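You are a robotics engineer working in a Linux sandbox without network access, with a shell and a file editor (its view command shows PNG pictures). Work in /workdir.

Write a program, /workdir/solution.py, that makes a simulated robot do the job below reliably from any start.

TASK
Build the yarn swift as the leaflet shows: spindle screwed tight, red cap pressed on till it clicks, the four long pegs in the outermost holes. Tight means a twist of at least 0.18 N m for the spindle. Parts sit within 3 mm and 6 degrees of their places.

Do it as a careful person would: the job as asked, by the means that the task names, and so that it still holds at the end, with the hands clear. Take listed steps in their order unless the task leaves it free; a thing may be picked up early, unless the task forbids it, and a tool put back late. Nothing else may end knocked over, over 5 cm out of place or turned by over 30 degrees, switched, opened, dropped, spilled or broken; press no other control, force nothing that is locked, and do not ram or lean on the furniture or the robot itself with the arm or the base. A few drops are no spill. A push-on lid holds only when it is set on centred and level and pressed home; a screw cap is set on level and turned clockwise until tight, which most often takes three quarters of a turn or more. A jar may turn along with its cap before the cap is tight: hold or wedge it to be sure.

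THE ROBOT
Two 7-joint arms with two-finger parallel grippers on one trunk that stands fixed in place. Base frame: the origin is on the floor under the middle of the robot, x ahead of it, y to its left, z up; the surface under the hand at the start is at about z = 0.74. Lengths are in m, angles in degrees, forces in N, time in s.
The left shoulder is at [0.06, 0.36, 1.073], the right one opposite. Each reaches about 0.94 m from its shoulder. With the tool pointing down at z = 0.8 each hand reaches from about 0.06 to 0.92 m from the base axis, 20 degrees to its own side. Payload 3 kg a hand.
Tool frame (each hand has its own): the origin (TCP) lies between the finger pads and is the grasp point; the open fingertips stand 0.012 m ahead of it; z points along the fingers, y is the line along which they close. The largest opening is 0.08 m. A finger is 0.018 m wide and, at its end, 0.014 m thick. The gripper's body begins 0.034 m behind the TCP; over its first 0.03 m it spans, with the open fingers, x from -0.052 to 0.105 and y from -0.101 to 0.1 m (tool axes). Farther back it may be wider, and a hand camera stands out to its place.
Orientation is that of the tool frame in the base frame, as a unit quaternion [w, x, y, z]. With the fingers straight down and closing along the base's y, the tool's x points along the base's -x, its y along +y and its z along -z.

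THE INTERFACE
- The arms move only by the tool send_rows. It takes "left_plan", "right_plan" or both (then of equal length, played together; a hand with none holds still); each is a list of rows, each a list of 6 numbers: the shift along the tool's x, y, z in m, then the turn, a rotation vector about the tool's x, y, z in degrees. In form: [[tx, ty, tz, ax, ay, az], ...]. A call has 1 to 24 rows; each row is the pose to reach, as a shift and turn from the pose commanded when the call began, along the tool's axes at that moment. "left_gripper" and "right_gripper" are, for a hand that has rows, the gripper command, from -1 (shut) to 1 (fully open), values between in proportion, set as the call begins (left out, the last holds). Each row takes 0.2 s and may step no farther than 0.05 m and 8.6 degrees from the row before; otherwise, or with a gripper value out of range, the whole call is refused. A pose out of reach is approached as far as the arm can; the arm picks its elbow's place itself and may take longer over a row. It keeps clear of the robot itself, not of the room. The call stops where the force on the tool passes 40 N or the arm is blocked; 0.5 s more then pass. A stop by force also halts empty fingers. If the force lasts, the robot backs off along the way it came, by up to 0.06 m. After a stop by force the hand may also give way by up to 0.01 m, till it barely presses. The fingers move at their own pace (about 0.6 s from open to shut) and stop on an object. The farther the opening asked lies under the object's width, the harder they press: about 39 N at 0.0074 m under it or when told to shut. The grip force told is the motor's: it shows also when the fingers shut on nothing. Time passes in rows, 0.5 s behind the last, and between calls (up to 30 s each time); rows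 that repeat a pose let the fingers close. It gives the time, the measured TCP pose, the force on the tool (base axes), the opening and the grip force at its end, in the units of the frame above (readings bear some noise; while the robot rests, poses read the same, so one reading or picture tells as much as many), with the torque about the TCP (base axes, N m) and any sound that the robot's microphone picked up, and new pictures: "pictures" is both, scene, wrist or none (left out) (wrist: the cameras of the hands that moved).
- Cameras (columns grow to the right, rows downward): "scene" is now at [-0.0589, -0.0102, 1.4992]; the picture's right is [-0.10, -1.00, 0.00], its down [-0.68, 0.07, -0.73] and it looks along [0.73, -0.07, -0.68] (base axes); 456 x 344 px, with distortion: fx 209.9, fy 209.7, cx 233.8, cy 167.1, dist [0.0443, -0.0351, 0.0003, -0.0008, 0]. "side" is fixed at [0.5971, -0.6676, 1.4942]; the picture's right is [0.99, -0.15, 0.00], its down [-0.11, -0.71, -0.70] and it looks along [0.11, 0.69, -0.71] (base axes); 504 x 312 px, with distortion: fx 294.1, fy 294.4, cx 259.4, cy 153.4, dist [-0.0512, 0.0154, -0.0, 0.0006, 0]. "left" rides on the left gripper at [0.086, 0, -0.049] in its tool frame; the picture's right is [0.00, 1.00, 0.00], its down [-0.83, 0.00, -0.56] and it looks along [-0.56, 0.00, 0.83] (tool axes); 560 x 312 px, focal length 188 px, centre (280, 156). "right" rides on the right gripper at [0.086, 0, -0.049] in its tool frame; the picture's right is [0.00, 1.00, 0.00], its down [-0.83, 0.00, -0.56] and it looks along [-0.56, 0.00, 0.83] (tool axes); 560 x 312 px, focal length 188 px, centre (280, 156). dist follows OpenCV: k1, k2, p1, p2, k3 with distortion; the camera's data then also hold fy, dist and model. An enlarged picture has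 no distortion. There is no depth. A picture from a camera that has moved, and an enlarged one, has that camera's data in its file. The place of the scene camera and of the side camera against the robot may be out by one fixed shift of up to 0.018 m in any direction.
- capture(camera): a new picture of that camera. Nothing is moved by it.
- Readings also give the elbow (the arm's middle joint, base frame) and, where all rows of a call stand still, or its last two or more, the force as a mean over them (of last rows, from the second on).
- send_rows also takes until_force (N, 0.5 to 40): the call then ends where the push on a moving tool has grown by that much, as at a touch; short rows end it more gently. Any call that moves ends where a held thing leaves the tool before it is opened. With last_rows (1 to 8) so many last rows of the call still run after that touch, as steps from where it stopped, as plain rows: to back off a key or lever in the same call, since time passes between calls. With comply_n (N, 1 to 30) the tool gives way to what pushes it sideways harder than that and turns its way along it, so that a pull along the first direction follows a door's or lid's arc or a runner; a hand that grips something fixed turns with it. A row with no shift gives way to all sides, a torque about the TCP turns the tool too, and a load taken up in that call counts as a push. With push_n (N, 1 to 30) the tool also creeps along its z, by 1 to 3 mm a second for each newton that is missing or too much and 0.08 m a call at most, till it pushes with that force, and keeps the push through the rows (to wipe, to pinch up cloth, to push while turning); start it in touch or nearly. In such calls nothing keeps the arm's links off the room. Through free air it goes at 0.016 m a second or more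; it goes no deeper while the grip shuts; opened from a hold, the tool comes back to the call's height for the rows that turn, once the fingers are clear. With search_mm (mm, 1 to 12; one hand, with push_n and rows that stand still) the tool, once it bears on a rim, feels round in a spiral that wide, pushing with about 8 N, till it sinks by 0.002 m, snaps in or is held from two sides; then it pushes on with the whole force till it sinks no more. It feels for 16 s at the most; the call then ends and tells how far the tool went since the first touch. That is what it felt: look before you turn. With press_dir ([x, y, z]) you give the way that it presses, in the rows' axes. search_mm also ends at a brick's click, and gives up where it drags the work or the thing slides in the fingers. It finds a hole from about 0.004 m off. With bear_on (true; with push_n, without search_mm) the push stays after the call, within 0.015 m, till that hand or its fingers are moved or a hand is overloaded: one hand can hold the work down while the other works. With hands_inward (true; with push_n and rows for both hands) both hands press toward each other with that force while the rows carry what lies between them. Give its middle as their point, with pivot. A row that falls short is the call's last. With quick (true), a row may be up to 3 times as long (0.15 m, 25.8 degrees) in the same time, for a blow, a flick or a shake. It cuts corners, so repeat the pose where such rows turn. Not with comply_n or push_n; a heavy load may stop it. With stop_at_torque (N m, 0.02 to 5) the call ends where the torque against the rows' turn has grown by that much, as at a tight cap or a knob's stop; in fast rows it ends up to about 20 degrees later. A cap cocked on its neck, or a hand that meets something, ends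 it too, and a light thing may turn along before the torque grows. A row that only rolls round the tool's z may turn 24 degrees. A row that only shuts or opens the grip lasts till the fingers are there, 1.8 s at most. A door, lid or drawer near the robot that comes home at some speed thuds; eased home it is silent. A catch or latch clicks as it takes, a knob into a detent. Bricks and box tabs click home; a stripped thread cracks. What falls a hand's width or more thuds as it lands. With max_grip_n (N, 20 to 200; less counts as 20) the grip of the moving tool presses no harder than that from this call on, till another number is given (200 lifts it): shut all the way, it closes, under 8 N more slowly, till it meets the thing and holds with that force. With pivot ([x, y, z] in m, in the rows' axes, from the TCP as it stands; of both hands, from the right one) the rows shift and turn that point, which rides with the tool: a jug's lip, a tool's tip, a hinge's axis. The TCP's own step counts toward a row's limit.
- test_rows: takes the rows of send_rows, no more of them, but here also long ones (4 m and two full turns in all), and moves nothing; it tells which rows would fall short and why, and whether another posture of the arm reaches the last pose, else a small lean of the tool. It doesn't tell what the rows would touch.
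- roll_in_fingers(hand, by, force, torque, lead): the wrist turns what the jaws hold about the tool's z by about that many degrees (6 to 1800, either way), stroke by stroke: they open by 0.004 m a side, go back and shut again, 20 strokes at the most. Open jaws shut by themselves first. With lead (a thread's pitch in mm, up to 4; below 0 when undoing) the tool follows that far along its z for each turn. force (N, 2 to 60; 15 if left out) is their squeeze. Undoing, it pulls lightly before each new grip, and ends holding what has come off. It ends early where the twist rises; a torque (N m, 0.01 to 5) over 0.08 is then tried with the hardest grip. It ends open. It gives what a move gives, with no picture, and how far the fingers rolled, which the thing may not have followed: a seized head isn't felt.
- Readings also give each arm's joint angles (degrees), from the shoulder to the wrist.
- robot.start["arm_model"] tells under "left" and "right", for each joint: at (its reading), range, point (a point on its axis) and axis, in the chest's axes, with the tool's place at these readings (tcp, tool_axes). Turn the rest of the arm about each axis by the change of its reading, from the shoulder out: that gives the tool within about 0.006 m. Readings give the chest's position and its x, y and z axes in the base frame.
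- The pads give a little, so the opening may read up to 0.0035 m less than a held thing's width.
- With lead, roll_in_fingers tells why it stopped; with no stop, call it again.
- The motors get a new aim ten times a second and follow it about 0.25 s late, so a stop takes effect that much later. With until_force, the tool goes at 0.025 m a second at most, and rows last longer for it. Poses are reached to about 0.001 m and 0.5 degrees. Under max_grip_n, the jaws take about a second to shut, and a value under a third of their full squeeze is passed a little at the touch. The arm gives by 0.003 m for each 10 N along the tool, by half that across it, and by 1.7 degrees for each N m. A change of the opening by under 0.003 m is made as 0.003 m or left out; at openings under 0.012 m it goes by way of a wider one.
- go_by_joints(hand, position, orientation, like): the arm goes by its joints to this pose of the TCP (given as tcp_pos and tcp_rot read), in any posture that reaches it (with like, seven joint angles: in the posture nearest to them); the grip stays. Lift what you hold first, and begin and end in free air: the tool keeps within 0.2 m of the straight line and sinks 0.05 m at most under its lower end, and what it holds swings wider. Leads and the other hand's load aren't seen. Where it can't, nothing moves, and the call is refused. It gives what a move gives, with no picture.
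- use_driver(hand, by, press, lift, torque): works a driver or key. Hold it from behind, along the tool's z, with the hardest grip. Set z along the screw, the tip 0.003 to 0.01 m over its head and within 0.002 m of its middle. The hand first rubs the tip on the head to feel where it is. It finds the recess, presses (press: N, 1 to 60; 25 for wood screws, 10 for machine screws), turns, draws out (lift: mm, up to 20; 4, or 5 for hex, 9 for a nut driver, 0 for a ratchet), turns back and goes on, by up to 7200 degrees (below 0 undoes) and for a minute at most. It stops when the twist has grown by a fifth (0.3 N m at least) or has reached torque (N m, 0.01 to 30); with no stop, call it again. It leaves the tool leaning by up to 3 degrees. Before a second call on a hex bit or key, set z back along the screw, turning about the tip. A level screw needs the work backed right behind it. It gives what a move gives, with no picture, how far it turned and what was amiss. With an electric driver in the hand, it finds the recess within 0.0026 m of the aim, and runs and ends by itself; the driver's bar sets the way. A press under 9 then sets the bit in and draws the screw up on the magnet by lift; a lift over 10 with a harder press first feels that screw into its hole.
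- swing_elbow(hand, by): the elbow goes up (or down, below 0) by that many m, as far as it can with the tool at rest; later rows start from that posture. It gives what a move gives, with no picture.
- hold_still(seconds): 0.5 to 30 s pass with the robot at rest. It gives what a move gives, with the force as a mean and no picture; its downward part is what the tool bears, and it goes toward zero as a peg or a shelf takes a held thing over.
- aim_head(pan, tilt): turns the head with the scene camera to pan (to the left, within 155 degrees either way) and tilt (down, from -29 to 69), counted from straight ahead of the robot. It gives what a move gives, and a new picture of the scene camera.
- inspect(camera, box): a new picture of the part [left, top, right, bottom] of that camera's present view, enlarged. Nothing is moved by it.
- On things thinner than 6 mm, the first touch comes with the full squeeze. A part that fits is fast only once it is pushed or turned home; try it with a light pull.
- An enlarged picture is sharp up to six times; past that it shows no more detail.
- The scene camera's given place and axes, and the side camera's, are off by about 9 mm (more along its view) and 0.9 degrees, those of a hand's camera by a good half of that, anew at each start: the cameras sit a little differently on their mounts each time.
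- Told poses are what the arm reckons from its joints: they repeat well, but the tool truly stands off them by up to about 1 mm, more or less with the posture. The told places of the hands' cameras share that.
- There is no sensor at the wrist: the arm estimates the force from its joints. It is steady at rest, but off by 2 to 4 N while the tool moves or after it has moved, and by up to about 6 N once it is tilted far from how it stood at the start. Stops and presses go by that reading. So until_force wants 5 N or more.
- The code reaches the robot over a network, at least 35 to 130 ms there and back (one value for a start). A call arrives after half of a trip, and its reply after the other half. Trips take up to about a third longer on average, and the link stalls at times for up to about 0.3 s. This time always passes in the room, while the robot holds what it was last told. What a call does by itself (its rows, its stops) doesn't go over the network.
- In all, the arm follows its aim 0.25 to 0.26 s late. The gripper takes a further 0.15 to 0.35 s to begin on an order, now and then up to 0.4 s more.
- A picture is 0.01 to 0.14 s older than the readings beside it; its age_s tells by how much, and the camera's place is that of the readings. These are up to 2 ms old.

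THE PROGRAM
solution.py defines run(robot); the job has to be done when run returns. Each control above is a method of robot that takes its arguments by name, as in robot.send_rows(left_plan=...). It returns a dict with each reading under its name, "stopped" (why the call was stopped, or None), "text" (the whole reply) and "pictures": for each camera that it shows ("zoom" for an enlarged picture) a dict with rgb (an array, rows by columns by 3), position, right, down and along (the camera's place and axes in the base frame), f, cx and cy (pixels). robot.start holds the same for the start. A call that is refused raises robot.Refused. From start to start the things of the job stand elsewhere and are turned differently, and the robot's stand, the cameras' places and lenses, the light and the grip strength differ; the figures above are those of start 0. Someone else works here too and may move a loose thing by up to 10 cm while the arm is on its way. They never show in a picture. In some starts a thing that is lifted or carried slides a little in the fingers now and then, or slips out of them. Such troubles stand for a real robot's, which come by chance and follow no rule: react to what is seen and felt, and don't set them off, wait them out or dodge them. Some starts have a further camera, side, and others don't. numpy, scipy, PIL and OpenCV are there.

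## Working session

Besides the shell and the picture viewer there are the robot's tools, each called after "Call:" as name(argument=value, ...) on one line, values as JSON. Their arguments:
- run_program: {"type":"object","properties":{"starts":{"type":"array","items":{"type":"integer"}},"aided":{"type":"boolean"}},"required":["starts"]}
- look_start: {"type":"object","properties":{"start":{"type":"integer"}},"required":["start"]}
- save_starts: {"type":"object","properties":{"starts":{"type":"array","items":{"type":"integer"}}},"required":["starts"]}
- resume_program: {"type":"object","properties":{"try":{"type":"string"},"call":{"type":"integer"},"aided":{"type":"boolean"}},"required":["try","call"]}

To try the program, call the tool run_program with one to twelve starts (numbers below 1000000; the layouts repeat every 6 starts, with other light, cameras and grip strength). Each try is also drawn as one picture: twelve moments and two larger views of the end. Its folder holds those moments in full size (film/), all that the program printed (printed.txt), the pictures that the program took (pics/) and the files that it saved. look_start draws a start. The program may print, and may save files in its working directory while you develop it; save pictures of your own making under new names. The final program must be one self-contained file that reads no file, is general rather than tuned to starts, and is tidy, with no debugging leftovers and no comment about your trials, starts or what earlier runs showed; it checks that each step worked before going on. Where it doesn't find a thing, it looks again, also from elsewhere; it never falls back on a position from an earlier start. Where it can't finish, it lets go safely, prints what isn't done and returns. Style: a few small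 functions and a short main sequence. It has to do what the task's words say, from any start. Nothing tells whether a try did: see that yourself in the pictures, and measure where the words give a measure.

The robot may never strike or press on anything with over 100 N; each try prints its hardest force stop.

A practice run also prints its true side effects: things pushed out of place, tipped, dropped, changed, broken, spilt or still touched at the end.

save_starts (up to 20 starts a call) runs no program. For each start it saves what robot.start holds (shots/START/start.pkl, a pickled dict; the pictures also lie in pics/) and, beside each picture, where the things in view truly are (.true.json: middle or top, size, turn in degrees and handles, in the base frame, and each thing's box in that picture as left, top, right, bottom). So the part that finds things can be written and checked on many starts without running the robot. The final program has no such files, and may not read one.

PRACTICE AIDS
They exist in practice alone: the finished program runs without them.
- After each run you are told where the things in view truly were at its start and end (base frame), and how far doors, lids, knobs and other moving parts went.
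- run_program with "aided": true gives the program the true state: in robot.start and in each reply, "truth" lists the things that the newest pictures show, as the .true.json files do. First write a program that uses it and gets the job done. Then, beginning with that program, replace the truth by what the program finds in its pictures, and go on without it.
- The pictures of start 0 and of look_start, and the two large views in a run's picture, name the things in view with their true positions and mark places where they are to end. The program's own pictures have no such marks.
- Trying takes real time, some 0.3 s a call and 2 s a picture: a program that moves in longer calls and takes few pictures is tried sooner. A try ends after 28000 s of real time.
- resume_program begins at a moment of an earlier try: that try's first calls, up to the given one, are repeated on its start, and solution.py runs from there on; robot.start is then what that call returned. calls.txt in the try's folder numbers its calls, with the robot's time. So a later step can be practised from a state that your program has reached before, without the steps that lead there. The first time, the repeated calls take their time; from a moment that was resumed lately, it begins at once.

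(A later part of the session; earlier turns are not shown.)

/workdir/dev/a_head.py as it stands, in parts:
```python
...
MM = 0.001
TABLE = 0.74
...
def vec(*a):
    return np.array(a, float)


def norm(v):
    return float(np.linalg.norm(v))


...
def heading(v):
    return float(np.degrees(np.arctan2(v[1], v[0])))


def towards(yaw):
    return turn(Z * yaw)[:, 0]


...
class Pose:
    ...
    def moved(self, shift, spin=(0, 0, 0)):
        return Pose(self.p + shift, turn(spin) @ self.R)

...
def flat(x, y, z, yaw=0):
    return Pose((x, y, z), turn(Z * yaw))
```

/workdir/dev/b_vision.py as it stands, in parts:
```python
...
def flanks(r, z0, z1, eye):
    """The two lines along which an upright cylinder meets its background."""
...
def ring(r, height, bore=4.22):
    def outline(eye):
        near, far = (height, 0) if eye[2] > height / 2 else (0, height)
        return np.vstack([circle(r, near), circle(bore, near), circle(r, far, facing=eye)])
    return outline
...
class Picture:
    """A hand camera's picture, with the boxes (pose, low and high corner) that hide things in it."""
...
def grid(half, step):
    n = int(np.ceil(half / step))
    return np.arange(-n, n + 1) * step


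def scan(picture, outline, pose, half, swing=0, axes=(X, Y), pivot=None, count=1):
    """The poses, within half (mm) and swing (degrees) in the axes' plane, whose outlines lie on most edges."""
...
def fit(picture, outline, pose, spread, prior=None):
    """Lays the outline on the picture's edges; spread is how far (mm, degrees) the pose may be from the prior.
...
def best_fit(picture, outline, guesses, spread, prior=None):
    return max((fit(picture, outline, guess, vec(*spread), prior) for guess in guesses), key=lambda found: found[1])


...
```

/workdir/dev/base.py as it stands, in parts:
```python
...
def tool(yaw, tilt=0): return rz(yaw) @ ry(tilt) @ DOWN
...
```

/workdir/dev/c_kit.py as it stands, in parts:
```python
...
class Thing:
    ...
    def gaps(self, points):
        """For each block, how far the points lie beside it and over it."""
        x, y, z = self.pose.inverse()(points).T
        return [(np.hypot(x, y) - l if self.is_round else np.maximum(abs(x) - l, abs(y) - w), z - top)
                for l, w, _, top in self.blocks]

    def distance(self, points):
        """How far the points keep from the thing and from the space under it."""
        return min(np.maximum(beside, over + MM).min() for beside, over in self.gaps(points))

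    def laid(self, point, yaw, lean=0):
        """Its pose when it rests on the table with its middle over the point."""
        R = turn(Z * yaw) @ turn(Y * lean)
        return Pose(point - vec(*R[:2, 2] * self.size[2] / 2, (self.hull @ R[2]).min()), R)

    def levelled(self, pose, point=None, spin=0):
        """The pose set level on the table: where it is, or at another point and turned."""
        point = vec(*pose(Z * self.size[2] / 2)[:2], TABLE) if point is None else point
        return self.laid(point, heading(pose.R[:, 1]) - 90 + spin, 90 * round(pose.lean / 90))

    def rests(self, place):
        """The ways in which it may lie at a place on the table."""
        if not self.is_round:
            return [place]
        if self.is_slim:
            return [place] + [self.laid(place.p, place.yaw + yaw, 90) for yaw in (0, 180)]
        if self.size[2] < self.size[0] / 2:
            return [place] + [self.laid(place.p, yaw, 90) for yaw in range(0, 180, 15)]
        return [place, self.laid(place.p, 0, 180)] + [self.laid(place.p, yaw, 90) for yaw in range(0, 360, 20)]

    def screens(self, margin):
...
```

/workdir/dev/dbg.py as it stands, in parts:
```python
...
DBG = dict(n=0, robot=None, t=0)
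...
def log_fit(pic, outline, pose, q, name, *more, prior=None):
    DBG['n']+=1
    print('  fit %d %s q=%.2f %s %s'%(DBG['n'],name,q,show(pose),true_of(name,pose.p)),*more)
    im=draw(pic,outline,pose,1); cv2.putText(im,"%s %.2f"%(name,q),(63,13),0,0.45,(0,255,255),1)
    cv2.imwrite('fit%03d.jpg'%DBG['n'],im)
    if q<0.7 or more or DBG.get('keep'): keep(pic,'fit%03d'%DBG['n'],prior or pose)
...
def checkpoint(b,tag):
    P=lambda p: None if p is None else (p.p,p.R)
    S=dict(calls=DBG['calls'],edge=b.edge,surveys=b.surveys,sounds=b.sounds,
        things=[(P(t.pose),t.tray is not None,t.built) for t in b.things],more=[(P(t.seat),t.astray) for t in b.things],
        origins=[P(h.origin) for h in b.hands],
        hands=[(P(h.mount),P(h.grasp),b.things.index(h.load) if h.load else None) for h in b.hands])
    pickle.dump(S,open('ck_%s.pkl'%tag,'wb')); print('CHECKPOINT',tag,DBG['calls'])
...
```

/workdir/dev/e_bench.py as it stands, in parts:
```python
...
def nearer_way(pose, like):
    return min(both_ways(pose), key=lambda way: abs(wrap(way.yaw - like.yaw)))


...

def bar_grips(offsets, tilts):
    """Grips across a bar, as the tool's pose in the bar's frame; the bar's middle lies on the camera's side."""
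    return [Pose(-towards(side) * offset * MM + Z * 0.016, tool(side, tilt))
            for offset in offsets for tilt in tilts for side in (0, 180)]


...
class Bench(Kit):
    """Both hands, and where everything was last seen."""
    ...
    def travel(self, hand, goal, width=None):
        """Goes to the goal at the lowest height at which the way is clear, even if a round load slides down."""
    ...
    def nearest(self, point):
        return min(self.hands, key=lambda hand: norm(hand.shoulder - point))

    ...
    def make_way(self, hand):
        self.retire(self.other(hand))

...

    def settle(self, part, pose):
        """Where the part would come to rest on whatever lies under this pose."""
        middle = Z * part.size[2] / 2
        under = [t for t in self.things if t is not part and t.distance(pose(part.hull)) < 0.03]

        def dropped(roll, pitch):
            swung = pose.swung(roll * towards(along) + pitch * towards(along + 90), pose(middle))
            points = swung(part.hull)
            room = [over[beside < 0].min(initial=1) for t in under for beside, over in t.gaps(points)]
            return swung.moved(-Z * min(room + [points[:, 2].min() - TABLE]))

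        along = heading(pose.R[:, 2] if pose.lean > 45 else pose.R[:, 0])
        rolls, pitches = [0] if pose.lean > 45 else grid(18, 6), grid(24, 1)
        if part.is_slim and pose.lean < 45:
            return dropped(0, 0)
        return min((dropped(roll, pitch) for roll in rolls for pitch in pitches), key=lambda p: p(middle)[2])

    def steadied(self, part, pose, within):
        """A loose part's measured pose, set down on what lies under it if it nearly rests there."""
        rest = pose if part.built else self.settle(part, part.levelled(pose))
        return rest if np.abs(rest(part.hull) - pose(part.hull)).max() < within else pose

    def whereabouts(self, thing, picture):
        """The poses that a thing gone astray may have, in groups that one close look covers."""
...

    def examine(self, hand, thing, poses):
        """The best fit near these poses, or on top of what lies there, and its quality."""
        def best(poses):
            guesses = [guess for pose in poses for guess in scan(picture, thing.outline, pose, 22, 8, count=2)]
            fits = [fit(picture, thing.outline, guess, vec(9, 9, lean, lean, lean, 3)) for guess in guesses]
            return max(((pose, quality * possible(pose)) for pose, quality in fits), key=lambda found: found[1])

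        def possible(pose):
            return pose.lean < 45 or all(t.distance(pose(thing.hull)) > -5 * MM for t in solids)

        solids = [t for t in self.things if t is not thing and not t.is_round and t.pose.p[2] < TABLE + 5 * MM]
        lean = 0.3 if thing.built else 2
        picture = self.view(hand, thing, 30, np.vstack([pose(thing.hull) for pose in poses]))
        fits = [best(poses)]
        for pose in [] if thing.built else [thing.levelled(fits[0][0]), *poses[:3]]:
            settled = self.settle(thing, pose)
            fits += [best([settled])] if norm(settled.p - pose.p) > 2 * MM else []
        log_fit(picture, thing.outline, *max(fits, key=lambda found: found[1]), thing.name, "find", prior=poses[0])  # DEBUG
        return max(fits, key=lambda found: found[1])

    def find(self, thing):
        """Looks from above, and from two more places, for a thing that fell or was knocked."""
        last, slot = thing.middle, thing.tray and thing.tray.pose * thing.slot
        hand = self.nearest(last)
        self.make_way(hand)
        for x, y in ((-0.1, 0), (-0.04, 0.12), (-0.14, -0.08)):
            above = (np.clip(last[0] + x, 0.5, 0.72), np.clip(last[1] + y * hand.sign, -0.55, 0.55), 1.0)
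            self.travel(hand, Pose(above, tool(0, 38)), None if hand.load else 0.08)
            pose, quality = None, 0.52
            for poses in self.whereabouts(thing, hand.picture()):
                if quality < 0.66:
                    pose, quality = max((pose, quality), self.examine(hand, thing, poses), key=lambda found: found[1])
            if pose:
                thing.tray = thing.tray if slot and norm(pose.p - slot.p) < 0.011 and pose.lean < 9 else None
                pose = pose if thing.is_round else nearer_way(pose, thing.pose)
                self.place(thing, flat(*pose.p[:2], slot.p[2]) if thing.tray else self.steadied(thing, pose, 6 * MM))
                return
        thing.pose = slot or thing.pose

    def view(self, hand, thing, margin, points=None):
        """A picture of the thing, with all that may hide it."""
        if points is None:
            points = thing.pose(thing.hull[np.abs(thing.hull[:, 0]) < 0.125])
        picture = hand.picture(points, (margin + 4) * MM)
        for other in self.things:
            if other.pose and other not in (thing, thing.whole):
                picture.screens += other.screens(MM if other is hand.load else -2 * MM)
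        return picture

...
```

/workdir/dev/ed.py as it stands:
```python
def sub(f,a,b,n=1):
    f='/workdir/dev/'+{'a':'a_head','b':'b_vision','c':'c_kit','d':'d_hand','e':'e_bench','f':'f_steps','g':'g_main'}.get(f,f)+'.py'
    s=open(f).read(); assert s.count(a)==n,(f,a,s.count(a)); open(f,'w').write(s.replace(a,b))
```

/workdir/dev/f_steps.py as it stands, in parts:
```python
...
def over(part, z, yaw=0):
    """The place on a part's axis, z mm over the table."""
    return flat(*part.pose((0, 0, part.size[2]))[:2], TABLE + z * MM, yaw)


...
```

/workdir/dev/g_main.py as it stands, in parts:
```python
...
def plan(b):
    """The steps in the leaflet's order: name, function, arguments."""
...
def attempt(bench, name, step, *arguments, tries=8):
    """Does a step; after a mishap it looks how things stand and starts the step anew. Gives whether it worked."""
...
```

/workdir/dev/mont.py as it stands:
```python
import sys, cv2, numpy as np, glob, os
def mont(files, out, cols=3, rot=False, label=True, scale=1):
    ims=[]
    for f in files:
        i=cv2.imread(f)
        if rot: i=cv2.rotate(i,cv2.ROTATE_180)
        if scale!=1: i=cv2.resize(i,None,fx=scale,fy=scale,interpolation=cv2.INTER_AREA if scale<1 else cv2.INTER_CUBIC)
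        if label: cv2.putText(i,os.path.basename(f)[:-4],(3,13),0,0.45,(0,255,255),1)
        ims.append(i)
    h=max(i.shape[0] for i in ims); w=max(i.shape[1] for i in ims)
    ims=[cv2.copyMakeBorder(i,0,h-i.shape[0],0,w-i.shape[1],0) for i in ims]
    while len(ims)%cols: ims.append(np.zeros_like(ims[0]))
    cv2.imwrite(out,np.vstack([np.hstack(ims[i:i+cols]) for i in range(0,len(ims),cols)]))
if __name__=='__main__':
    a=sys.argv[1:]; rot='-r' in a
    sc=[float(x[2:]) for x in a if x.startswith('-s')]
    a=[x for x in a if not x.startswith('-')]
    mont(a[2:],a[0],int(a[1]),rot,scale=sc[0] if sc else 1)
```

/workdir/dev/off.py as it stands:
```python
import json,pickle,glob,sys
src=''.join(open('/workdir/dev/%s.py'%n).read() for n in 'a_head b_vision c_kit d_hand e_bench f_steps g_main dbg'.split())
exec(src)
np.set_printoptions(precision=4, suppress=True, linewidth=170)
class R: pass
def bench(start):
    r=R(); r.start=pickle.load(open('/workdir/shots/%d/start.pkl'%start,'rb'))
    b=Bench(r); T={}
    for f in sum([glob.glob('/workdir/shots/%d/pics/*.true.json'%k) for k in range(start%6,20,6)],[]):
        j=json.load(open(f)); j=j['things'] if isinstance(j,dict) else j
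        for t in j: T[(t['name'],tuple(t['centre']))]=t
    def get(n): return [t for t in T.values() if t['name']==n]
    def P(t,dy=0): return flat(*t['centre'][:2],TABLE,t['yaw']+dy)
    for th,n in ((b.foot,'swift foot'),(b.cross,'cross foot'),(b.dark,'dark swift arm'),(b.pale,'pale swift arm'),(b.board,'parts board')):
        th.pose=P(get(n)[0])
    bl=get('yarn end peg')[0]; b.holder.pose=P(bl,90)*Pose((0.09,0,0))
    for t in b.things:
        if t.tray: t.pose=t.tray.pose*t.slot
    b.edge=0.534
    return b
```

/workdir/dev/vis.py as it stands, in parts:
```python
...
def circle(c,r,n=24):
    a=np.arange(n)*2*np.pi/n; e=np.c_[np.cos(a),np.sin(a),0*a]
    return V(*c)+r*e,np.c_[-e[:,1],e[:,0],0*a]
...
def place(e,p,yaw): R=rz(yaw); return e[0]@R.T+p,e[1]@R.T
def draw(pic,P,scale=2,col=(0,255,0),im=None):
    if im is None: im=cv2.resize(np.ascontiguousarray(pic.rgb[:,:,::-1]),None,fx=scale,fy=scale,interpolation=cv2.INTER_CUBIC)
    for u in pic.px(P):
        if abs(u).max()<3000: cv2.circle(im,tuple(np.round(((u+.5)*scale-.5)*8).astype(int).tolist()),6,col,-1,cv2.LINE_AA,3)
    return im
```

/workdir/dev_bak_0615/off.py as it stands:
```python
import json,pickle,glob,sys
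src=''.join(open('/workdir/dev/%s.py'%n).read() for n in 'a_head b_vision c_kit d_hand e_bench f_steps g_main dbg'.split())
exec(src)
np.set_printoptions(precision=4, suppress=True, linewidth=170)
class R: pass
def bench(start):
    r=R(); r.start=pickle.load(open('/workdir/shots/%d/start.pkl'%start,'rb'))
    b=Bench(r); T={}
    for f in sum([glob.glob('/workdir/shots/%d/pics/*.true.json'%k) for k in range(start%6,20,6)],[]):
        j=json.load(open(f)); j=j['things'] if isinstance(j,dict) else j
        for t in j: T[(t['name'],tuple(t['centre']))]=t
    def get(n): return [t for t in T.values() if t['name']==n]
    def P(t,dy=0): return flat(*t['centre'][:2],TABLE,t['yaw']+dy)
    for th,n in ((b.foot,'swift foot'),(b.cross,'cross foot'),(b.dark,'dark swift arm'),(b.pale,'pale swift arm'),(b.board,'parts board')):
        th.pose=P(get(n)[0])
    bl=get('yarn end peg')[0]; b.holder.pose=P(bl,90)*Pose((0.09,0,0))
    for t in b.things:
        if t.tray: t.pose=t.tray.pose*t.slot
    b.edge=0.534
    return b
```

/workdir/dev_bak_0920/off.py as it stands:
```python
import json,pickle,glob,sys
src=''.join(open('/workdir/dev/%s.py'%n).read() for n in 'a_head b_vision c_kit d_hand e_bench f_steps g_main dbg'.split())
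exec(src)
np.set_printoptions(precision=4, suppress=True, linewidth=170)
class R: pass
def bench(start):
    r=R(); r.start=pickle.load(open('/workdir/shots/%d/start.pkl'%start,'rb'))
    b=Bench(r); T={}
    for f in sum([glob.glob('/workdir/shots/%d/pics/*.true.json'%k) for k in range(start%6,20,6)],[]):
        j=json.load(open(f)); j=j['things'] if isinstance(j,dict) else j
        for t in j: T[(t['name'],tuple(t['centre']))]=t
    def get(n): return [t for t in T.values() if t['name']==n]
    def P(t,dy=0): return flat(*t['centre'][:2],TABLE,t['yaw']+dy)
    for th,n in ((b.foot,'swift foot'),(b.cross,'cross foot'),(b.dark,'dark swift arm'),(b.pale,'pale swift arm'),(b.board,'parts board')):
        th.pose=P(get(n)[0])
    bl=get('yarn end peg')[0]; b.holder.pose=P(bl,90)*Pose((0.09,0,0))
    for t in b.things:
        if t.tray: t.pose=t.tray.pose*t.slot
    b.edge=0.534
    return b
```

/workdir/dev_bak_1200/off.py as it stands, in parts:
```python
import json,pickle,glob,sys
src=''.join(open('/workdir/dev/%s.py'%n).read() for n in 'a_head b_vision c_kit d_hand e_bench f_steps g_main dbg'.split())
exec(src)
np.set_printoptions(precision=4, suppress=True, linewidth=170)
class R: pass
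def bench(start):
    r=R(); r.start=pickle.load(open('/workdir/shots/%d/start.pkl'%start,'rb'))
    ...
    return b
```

View /workdir/pics/a.png

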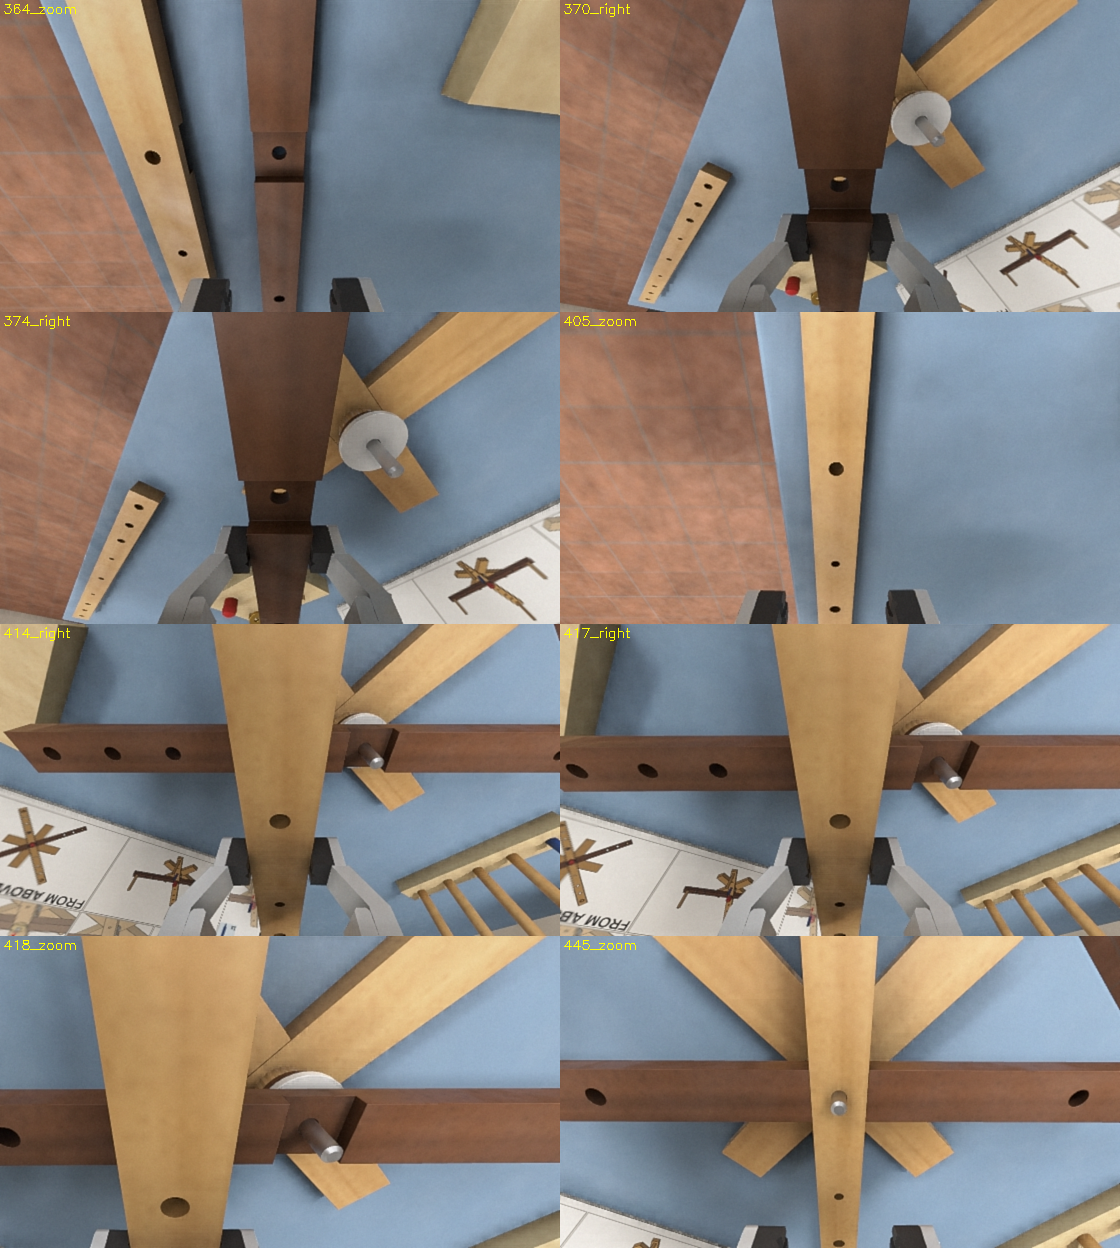

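```bash
cd /workdir; cat dev/dbg.py; cat dev/ed.py; cat dev/mk.sh; cat dev/s.sh; cat dev/m5.py dev/m6.py; P=runs/065_start46/pics; python dev/mont.py pics/a.png 3 -s0.7 $P/466_zoom.png $P/467_zoom.png $P/473_zoom.png $P/474_zoom.png $P/482_zoom.png $P/483_zoom.png $P/693_zoom.png $P/694_zoom.png $P/700_zoom.png $P/701_zoom.png $P/709_zoom.png $P/710_zoom.png
```

```text
np.set_printoptions(precision=4, suppress=True, linewidth=170)
import os, pickle
DBG = dict(n=0, robot=None, t=0)
def draw(pic, outline, pose, scale=2, col=(0,255,0), im=None):
    if im is None: im=cv2.resize(np.ascontiguousarray(pic.rgb[:,:,::-1]).astype(np.uint8),None,fx=scale,fy=scale,interpolation=cv2.INTER_CUBIC)
    for u in pic.trace(outline,pose)[1]:
        cv2.circle(im,tuple(np.round(((u+.5)*scale-.5)*8).astype(int).tolist()),int(4*scale)+2,col,-1,cv2.LINE_AA,3)
    return im
def show(P): return '(%.4f %.4f %.4f yaw %.2f lean %.2f)'%(*P.p,P.yaw,P.lean)
TRUE={'dark arm':'dark swift arm','pale arm':'pale swift arm','red cap':'spindle cap'}
def true_of(name,p):
    name=name.replace('held ',''); name=TRUE.get(name,name)
    if name.startswith('skein'): name='skein peg'
    c=[t for t in DBG.get('truth',[]) if t['name']==name]
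    if not c: return ''
    t=min(c,key=lambda t:norm(vec(*t['centre'])-p))
    return 'true %s bot %.3f yaw %s tilt %s'%(t['centre'][:2],t['foot_top_z'][0],t['yaw'],t['tilt'])
def log_fit(pic, outline, pose, q, name, *more, prior=None):
    DBG['n']+=1
    print('  fit %d %s q=%.2f %s %s'%(DBG['n'],name,q,show(pose),true_of(name,pose.p)),*more)
    im=draw(pic,outline,pose,1); cv2.putText(im,"%s %.2f"%(name,q),(63,13),0,0.45,(0,255,255),1)
    cv2.imwrite('fit%03d.jpg'%DBG['n'],im)
    if q<0.7 or more or DBG.get('keep'): keep(pic,'fit%03d'%DBG['n'],prior or pose)
def keep(pic,name,pose):
    P=lambda p:(p.p,p.R)
    pickle.dump(dict(png=cv2.imencode('.png',pic.rgb.astype(np.uint8))[1],f=pic.f,c=pic.centre+.5,tcp=P(pic.tcp),mount=P(pic.tcp.inverse()*pic.camera),screens=[(P(a),b,c) for a,b,c in pic.screens],pose=P(pose),truth=DBG.get('truth')),open(name+'.pkl','wb'))
def unkeep(f):
    d=pickle.load(open(f,'rb'))
    return Picture(dict(rgb=cv2.imdecode(d['png'],1),f=d['f'],cx=d['c'][0],cy=d['c'][1]),Pose(*d['tcp']),Pose(*d['mount']),[(Pose(*a),b,c) for a,b,c in d['screens']]),Pose(*d['pose']),d['truth']
_call=Hand.call
STD=('time','left_','right_','chest','head pan','stops so far')
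def _logged(self,control,**a):
    r=_call(self,control,**a)
    if 'truth' in r and r.get('pictures'):
        T=r['truth']; DBG['truth']=T['things'] if isinstance(T,dict) else T
    DBG['calls']=DBG.get('calls',0)+1
    if control not in ('inspect','capture','test_rows'):
        open('joints.txt','a').write('%d %s %s %s %.0f\n'%(DBG['calls'],self.name[0],self.reading[self.name+'_joint angles'],self.pose.p,self.side(self.pose)))
        extra=[l for l in r['text'].split('\n') if not l.startswith(STD) and 'joints allow' not in l]
        opts={k:v for k,v in a.items() if not k.endswith('_plan') and not k.endswith('_gripper')}
        extra=[l.replace('the force on the tool changed by as much as was asked','touch').split('; the commanded')[0] for l in extra]; opts.pop('press_dir',0)
        key=str(extra)[:30]; same=key==DBG.get('last') and 'reach' in key; DBG['last']=key if extra else DBG.get('last')
        if (extra and not same) or DBG.get('v'): st(self,'%s %s'%(opts,extra))
    return r
Hand.call=_logged
def st(h,tag=''):
    print('   #%d t=%.0f %s p=%s F=%s T=%s op=%.4f %s'%(DBG['calls'],h.reading['time'],h.name[0],h.pose.p,h.force,h.reading[h.name+'_ft_torque'],h.opening,tag))
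import base64
def checkpoint(b,tag):
    P=lambda p: None if p is None else (p.p,p.R)
    S=dict(calls=DBG['calls'],edge=b.edge,surveys=b.surveys,sounds=b.sounds,
        things=[(P(t.pose),t.tray is not None,t.built) for t in b.things],more=[(P(t.seat),t.astray) for t in b.things],
        origins=[P(h.origin) for h in b.hands],
        hands=[(P(h.mount),P(h.grasp),b.things.index(h.load) if h.load else None) for h in b.hands])
    pickle.dump(S,open('ck_%s.pkl'%tag,'wb')); print('CHECKPOINT',tag,DBG['calls'])
def restore(b):
    S=pickle.loads(base64.b64decode(CK)); P=lambda p: None if p is None else Pose(*p)
    DBG['calls']=S['calls']; b.edge,b.surveys=S['edge'],S['surveys']; b.sounds+=S.get('sounds',[])
    for t,(p,tray,built) in zip(b.things,S['things']):
        t.pose,t.built=P(p),built
        if not tray: t.tray=None
    for t,(p,a) in zip(b.things,S.get('more',[])): t.seat,t.astray=P(p),a
    for h,(m,g,l) in zip(b.hands,S['hands']):
        h.mount,h.grasp,h.load=P(m),P(g),None if l is None else b.things[l]; h.calibrated=True
    for h,o in zip(b.hands,S.get('origins',[])): h.origin=P(o)
def sub(f,a,b,n=1):
    f='/workdir/dev/'+{'a':'a_head','b':'b_vision','c':'c_kit','d':'d_hand','e':'e_bench','f':'f_steps','g':'g_main'}.get(f,f)+'.py'
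    s=open(f).read(); assert s.count(a)==n,(f,a,s.count(a)); open(f,'w').write(s.replace(a,b))
#!/bin/bash
# usage: mk.sh main.py [run tag] -> debug build
cd /workdir; cat dev/a_head.py dev/b_vision.py dev/c_kit.py dev/d_hand.py dev/e_bench.py dev/f_steps.py dev/g_main.py dev/dbg.py $1 > solution.py
if [ -n "$2" ]; then f=$(ls runs/$2*/ck_$3.pkl | head -1); echo "TAG='$3'; CK='$(base64 -w0 $f)'" >> solution.py; python -c "import pickle;print('$f',pickle.load(open('$f','rb'))['calls'])"; else echo "CK=None" >> solution.py; fi
python -m py_compile solution.py
#!/bin/bash
# s.sh RUN : one line of events per start
for d in /workdir/runs/$1_*; do echo "== $(basename $d): $(grep -vE '^ +(fit|#|stroke|push|eased|feet|calib|cap [0-9])|^[ .]*$' $d/printed.txt | awk '/^CHECKPOINT/{last=$2"@"$3; next}{printf "[%s] %s; ",last,$0}' | cut -c1-${W:-700})"; done
TAGS='p1 p2 foot cross spindle tight spacer bearing dark pale washer cap pegs blue cap2 finish'.split()
_travel=Bench.travel
def dropping(self,hand,goal,width=None):
    if hand.load and DROP and hand.load.name==DROP[0][0]:
        name,f,dz=DROP.pop(0)
        mid=Pose(hand.pose.p+(goal.p-hand.pose.p)*(f,f,0)+Z*dz,hand.pose.R)
        _travel(self,hand,mid); part,hand.load=hand.load,None
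        hand.jaws(part.size[1]+0.012); hand.call('hold_still',seconds=2)
        raise Lost(part,'test drop')
    return _travel(self,hand,goal,width)
Bench.travel=dropping
def run(robot):
    DBG['keep']=1
    b=Bench(robot); steps=list(zip(TAGS,plan(b)))
    if CK:
        restore(b); steps=steps[TAGS.index(TAG)+1:] if TAG in TAGS else steps
    for tag,step in steps:
        if tag not in ONLY or (CK and TAG not in TAGS and tag!='x' and TAGS.index(tag)<TAGS.index(ONLY[0])): continue
        if TAG not in TAGS and tag==ONLY[0]: b.helper=None; recover(b,False)
        if not attempt(b,*step,tries=3):
            print('FAILED',tag); break
        checkpoint(b,tag)
    else: print('ALL DONE')
    print(' '*1300+'.')
_travel=Bench.travel
DROP=['spindle','spacer ring','bearing washer','top washer','red cap','skein peg 2','yarn end peg']
def dropping(self,hand,goal,width=None):
    if hand.load and DROP and hand.load.name==DROP[0]:
        DROP.pop(0); f=DBG['rng'].uniform(0.35,0.8)
        mid=Pose(hand.pose.p+(goal.p-hand.pose.p)*(f,f,0)+Z*0.01,hand.pose.R)
        _travel(self,hand,mid); part,hand.load=hand.load,None
        hand.jaws(part.size[1]+0.012); hand.call('hold_still',seconds=2)
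        raise Lost(part,'test drop %.2f'%f)
    return _travel(self,hand,goal,width)
Bench.travel=dropping
_run=run
def run(robot):
    DBG['rng']=np.random.default_rng(int(robot.start['pictures']['scene']['rgb'].sum())%1000)
    _run(robot)
```

View /workdir/pics/a.png

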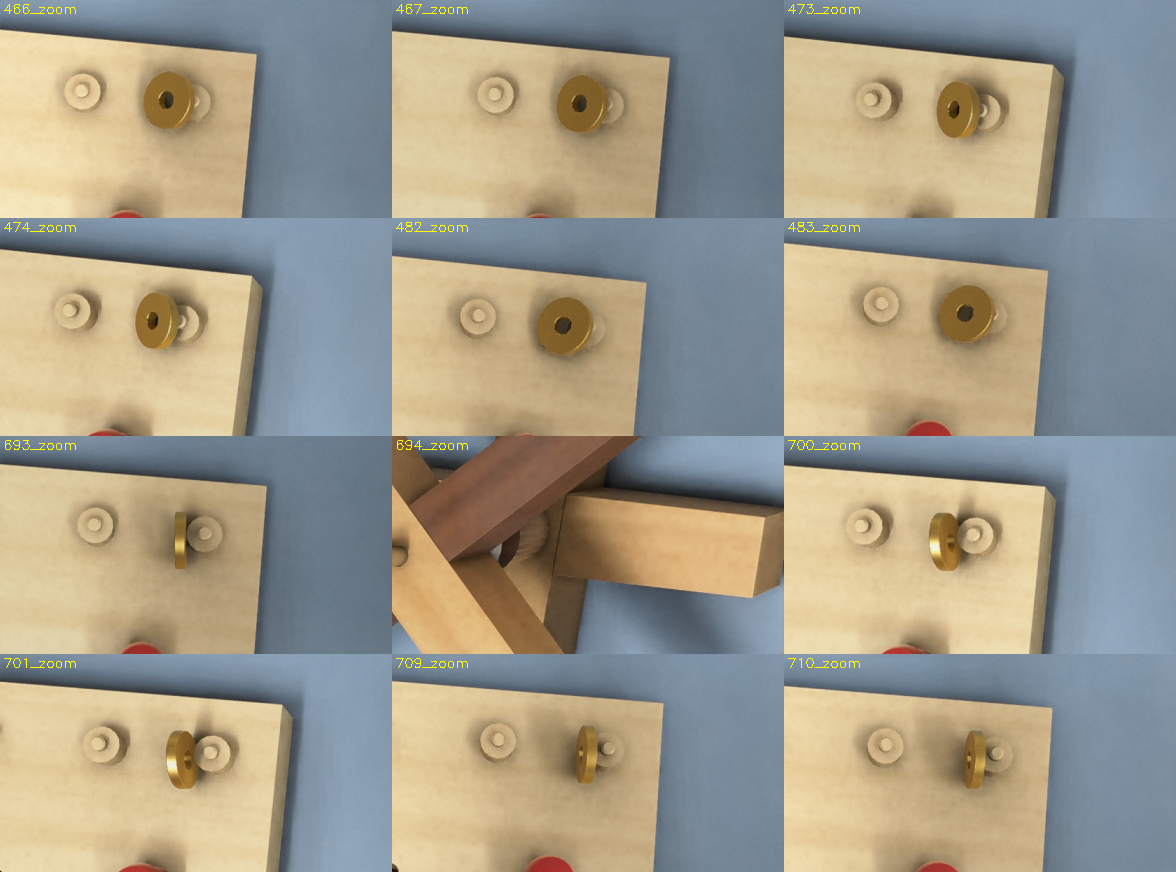

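```bash
cd /workdir; cat > /tmp/e2.py <<'EOF'
exec(open('/workdir/dev/ed.py').read())
sub('c','''        if self.size[2] < self.size[0] / 2:
            return [place] + [self.laid(place.p, yaw, 90) for yaw in range(0, 180, 15)]
''','''        if self.size[2] < self.size[0] / 2:
            leaning = [self.laid(place.p, yaw, lean) for lean in (30, 55) for yaw in range(0, 360, 30)]
            return [place] + [self.laid(place.p, yaw, 90) for yaw in range(0, 180, 15)] + leaning
''')
sub('e','''    def settle(self, part, pose):
        """Where the part would come to rest on whatever lies under this pose."""
        middle = Z * part.size[2] / 2
        under = [t for t in self.things if t is not part and t.distance(pose(part.hull)) < 0.03]

        def dropped(roll, pitch):
            swung = pose.swung(roll * towards(along) + pitch * towards(along + 90), pose(middle))
            points = swung(part.hull)
            room = [over[beside < 0].min(initial=1) for t in under for beside, over in t.gaps(points)]
            return swung.moved(-Z * min(room + [points[:, 2].min() - TABLE]))

        along = heading(pose.R[:, 2] if pose.lean > 45 else pose.R[:, 0])
        rolls, pitches = [0] if pose.lean > 45 else grid(18, 6), grid(24, 1)
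        if part.is_slim and pose.lean < 45:
            return dropped(0, 0)
        return min((dropped(roll, pitch) for roll in rolls for pitch in pitches), key=lambda p: p(middle)[2])
''','''    def settle(self, part, pose):
        """Where the part would come to rest on whatever lies under this pose."""
        middle = Z * part.size[2] / 2
        under = [t for t in self.things if t is not part and t.distance(pose(part.hull)) < 0.03]
        if part.is_slim and pose.lean < 45:
            return dropped(part, pose, under)
        along = heading(pose.R[:, 2] if pose.lean > 45 else pose.R[:, 0])
        rolls, pitches = [0] if pose.lean > 45 else grid(18, 6), grid(24, 1)
        spins = [roll * towards(along) + pitch * towards(along + 90) for roll in rolls for pitch in pitches]
        return min((dropped(part, pose.swung(s, pose(middle)), under) for s in spins), key=lambda p: p(middle)[2])
''')
sub('e','''def bar_grips(offsets, tilts):''','''def dropped(part, pose, under):
    """The pose moved down or up until the part just bears on the table or on one of the things."""
    points = pose(part.hull)
    room = [over[beside < 0].min(initial=1) for thing in under for beside, over in thing.gaps(points)]
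    return pose.moved(-Z * min(room + [points[:, 2].min() - TABLE]))


def bar_grips(offsets, tilts):''')
sub('e','''        def best(poses):
            guesses = [guess for pose in poses for guess in scan(picture, thing.outline, pose, 22, 8, count=2)]
            fits = [fit(picture, thing.outline, guess, vec(9, 9, lean, lean, lean, 3)) for guess in guesses]
''','''        def best(poses, lean):
            guesses = [guess for pose in poses for guess in scan(picture, thing.outline, pose, 22, 8, count=2)]
            fits = [fit(picture, thing.outline, guess, vec(9, 9, min(lean, 2), lean, lean, 3)) for guess in guesses]
''')
sub('e','''        fits = [best(poses)]
        for pose in [] if thing.built else [thing.levelled(fits[0][0]), *poses[:3]]:
            settled = self.settle(thing, pose)
            fits += [best([settled])] if norm(settled.p - pose.p) > 2 * MM else []
''','''        fits = [best(poses, lean)]
        for pose in [] if thing.built else [thing.levelled(fits[0][0]), *poses[:3]]:
            settled = self.settle(thing, pose)
            fits += [best([settled], lean)] if norm(settled.p - pose.p) > 2 * MM else []
        if len(poses) > 3:
            raised = [dropped(thing, pose, solids) for pose in poses]
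            fits += [best([up], lean) for up, pose in zip(raised, poses) if norm(up.p - pose.p) > 2 * MM]
            fits += [best([dropped(thing, pose, solids), pose], 12) for pose, _ in sorted(fits, key=lambda found: found[1])[-3:]]
''')
EOF
python /tmp/e2.py; cat > /tmp/t1.py <<'EOF'
exec(open('/workdir/dev/off.py').read())
import time
os.chdir('/tmp')
P='/workdir/runs/065_start46/pics/'
def pic(n):
    j=json.load(open(P+n+'.json')); rgb=cv2.imread(P+n+'.png')[:,:,::-1]
    R=np.array([j['right'],j['down'],j['along']]).T; R=Rotation.from_matrix(R).as_matrix()
    return Picture(dict(rgb=rgb,f=j['f'],cx=j['cx'],cy=j['cy']),Pose(j['position'],R),Pose((0,0,0)))
b=bench(4); ims=[]
class H:
    load=None
    def picture(self,*a): return pic(self.n)
h=H()
for n in sys.argv[1:]:
    h.n=n+'_zoom'; t=time.time()
    pose,q=b.examine(h,b.washer,b.washer.rests(flat(0.834,-0.385,TABLE)))
    print(n,'%.1fs'%(time.time()-t),pose(Z*0.0025))
    ims.append(draw(pic(h.n),b.washer.outline,pose,1))
cv2.imwrite('/workdir/pics/a.png',np.vstack([np.hstack(ims[i:i+2]) for i in range(0,len(ims),2)]))
EOF
python /tmp/t1.py 466 467 473 474 482 483 693 700 701 709
```

```text
  fit 1 top washer q=0.85 (0.8366 -0.3771 0.7672 yaw 84.67 lean 33.48)  find
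466 8.4s [ 0.8365 -0.3757  0.7693]
  fit 2 top washer q=0.82 (0.8370 -0.3770 0.7656 yaw 86.86 lean 32.76)  find
467 8.1s [ 0.8369 -0.3756  0.7677]
  fit 3 top washer q=0.85 (0.8366 -0.3761 0.7669 yaw 93.75 lean 32.55)  find
473 8.0s [ 0.8365 -0.3748  0.769 ]
  fit 4 top washer q=0.87 (0.8361 -0.3770 0.7690 yaw 105.42 lean 32.92)  find
474 7.8s [ 0.8359 -0.3756  0.7711]
  fit 5 top washer q=0.86 (0.8369 -0.3771 0.7681 yaw 108.12 lean 29.77)  find
482 7.8s [ 0.8366 -0.3759  0.7703]
  fit 6 top washer q=0.84 (0.8370 -0.3772 0.7673 yaw 100.53 lean 30.89)  find
483 7.5s [ 0.8368 -0.3759  0.7695]
  fit 7 top washer q=0.50 (0.8549 -0.3941 0.7768 yaw -5.72 lean 71.76)  find
693 8.1s [ 0.8573 -0.3943  0.7776]
  fit 8 top washer q=0.81 (0.8312 -0.3687 0.7756 yaw 170.75 lean 89.77)  find
700 7.4s [ 0.8313 -0.3662  0.7756]
  fit 9 top washer q=0.77 (0.8309 -0.3693 0.7774 yaw 176.03 lean 89.96)  find
701 7.9s [ 0.8309 -0.3668  0.7774]
  fit 10 top washer q=0.83 (0.8325 -0.3689 0.7746 yaw 170.89 lean 89.69)  find
709 8.1s [ 0.8325 -0.3664  0.7746]
```

View /workdir/pics/a.png

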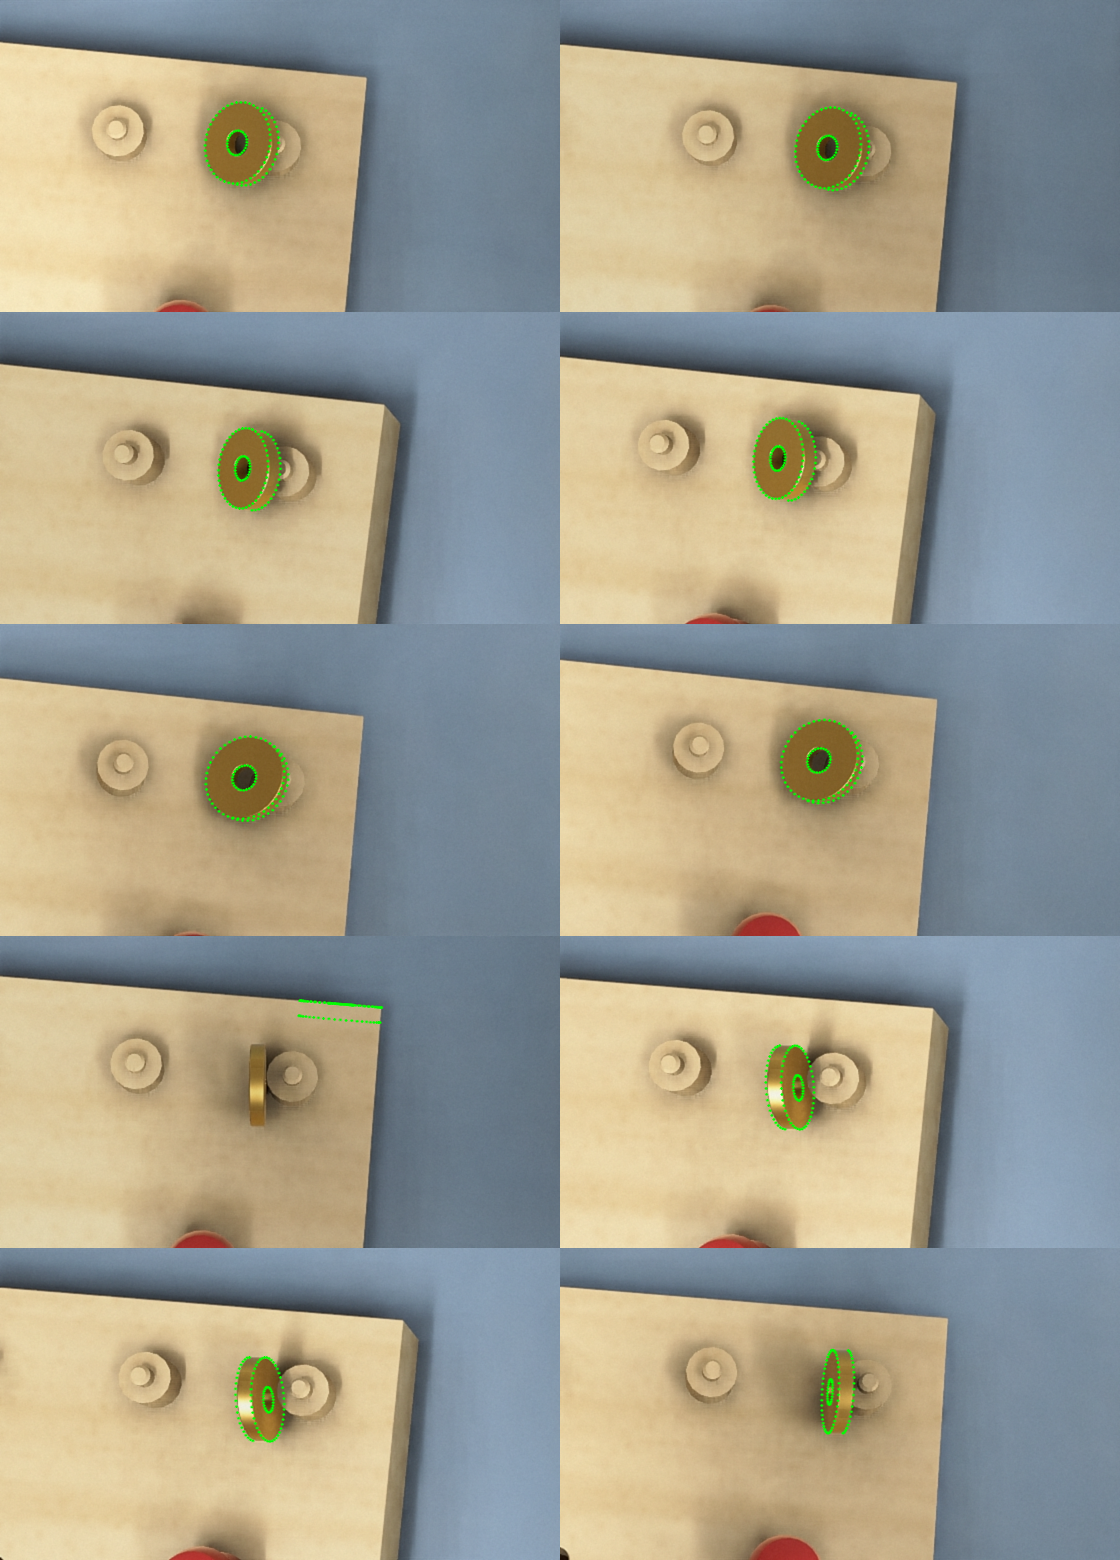

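```bash
cd /workdir; cat > /tmp/e3.py <<'EOF'
exec(open('/workdir/dev/ed.py').read())
s=open('/workdir/dev/e_bench.py').read()
a=s.index('    def examine(self'); b=s.index('    def view(self')
new='''    def examine(self, hand, thing, poses):
        """The best fit near these poses, or on top of what lies there, and its quality."""
        def add(poses, lean):
            for pose in poses:
                guesses = scan(picture, thing.outline, pose, 22, 8, count=2)
                pose, quality = best_fit(picture, thing.outline, guesses, (9, 9, min(lean, 2), lean, lean, 3))
                possible = pose.lean < 20 or all(t.distance(pose(thing.hull)) > -5 * MM for t in solids)
                fits.append((pose, quality * possible))
            fits.sort(key=lambda found: -found[1])

        solids = [t for t in self.things if t is not thing and not t.is_round and t.pose.p[2] < TABLE + 5 * MM]
        picture, fits = self.view(hand, thing, 30, np.vstack([pose(thing.hull) for pose in poses])), []
        add(poses, 0.3 if thing.built else 2)
        if not thing.built:
            pairs = [(pose, self.settle(thing, pose)) for pose in (thing.levelled(fits[0][0]), *poses[:3])]
            pairs += [(pose, dropped(thing, pose, solids)) for pose in poses[3:]]
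            add([rest for pose, rest in pairs if norm(rest.p - pose.p) > 2 * MM], 2)
        if len(poses) > 3:
            add([way for pose, _ in fits[:3] for way in (pose, dropped(thing, pose, solids))], 12)
        log_fit(picture, thing.outline, *fits[0], thing.name, "find", prior=poses[0])  # DEBUG
        return fits[0]

    def search(self, hand, thing):
        """Fits for a thing gone astray, as seen from above and then from two more places."""
        last = thing.middle
        for x, y in ((-0.1, 0), (-0.04, 0.12), (-0.14, -0.08)):
            above = (np.clip(last[0] + x, 0.5, 0.72), np.clip(last[1] + y * hand.sign, -0.55, 0.55), 1.0)
            self.travel(hand, Pose(above, tool(0, 38)), None if hand.load else 0.08)
            for poses in self.whereabouts(thing, hand.picture()):
                yield self.examine(hand, thing, poses)

    def find(self, thing):
        """Looks for a thing that fell or was knocked, until a fit is convincing."""
        hand, slot = self.nearest(thing.middle), thing.tray and thing.tray.pose * thing.slot
        self.make_way(hand)
        pose, quality = None, 0.52
        for found in self.search(hand, thing):
            pose, quality = found if found[1] > quality else (pose, quality)
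            if quality > 0.66:
                break
        if not pose:
            thing.pose = slot or thing.pose
        elif slot and norm(pose.p - slot.p) < 0.011 and pose.lean < 9:
            self.place(thing, flat(*pose.p[:2], slot.p[2]))
        else:
            thing.tray = None
            self.place(thing, self.steadied(thing, pose if thing.is_round else nearer_way(pose, thing.pose), 6 * MM))

'''
open('/workdir/dev/e_bench.py','w').write(s[:a]+new+s[b:])
sub('b','''circle(r, far, facing=eye)])''','''circle(r, far, facing=eye), flanks(r, 0, height, eye)])''')
EOF
python /tmp/e3.py; python /tmp/t1.py 466 467 473 474 482 483 693 700 701 709
cat > dev/m8.py <<'EOF'
TAGS='p1 p2 foot cross spindle tight spacer bearing dark pale washer cap pegs blue cap2 finish'.split()
def run(robot):
    DBG['keep']=1
    b=Bench(robot); b.edge=0.534
    for t,z,yaw in ((b.foot,0,-97),(b.cross,0,-7),(b.spindle,2,0),(b.spacer,36,0),(b.bearing,46,0),(b.dark,51,-52),(b.pale,51,38)):
        t.pose=t.seat=flat(0.682,-0.02,TABLE+z*MM,yaw); t.built=True; t.tray=None
    b.board.pose=flat(0.806,-0.323,TABLE,-96); b.holder.pose=flat(0.705,0.311,TABLE,-1)
    for t in b.things:
        if t.tray: t.pose=t.tray.pose*t.slot
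    for tag,step in list(zip(TAGS,plan(b)))[10:11]:
        if not attempt(b,*step,tries=5):
            print('FAILED',tag); break
        checkpoint(b,tag)
    else: print('ALL DONE')
EOF
dev/mk.sh dev/m8.py
```

```text
  fit 1 top washer q=0.85 (0.8369 -0.3770 0.7663 yaw 85.80 lean 33.30)  find
466 7.9s [ 0.8368 -0.3757  0.7684]
  fit 2 top washer q=0.83 (0.8369 -0.3770 0.7660 yaw 118.96 lean 30.14)  find
467 8.2s [ 0.8368 -0.3758  0.7682]
  fit 3 top washer q=0.86 (0.8369 -0.3755 0.7656 yaw 103.67 lean 32.32)  find
473 7.7s [ 0.8368 -0.3742  0.7677]
  fit 4 top washer q=0.85 (0.8360 -0.3772 0.7694 yaw 90.68 lean 32.63)  find
474 7.8s [ 0.8359 -0.3758  0.7715]
  fit 5 top washer q=0.90 (0.8368 -0.3771 0.7682 yaw 108.16 lean 29.80)  find
482 7.7s [ 0.8366 -0.3759  0.7703]
  fit 6 top washer q=0.88 (0.8376 -0.3775 0.7657 yaw 100.70 lean 31.12)  find
483 7.8s [ 0.8374 -0.3763  0.7678]
  fit 7 top washer q=0.75 (0.8318 -0.3686 0.7769 yaw 90.58 lean 88.30)  find
693 7.8s [ 0.8318 -0.3661  0.7769]
  fit 8 top washer q=0.82 (0.8315 -0.3682 0.7745 yaw 161.68 lean 89.64)  find
700 7.7s [ 0.8315 -0.3657  0.7745]
  fit 9 top washer q=0.81 (0.8309 -0.3693 0.7774 yaw 0.09 lean 89.98)  find
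701 7.4s [ 0.8309 -0.3668  0.7774]
  fit 10 top washer q=0.92 (0.8327 -0.3690 0.7741 yaw 174.07 lean 89.82)  find
709 7.4s [ 0.8327 -0.3665  0.7741]
```

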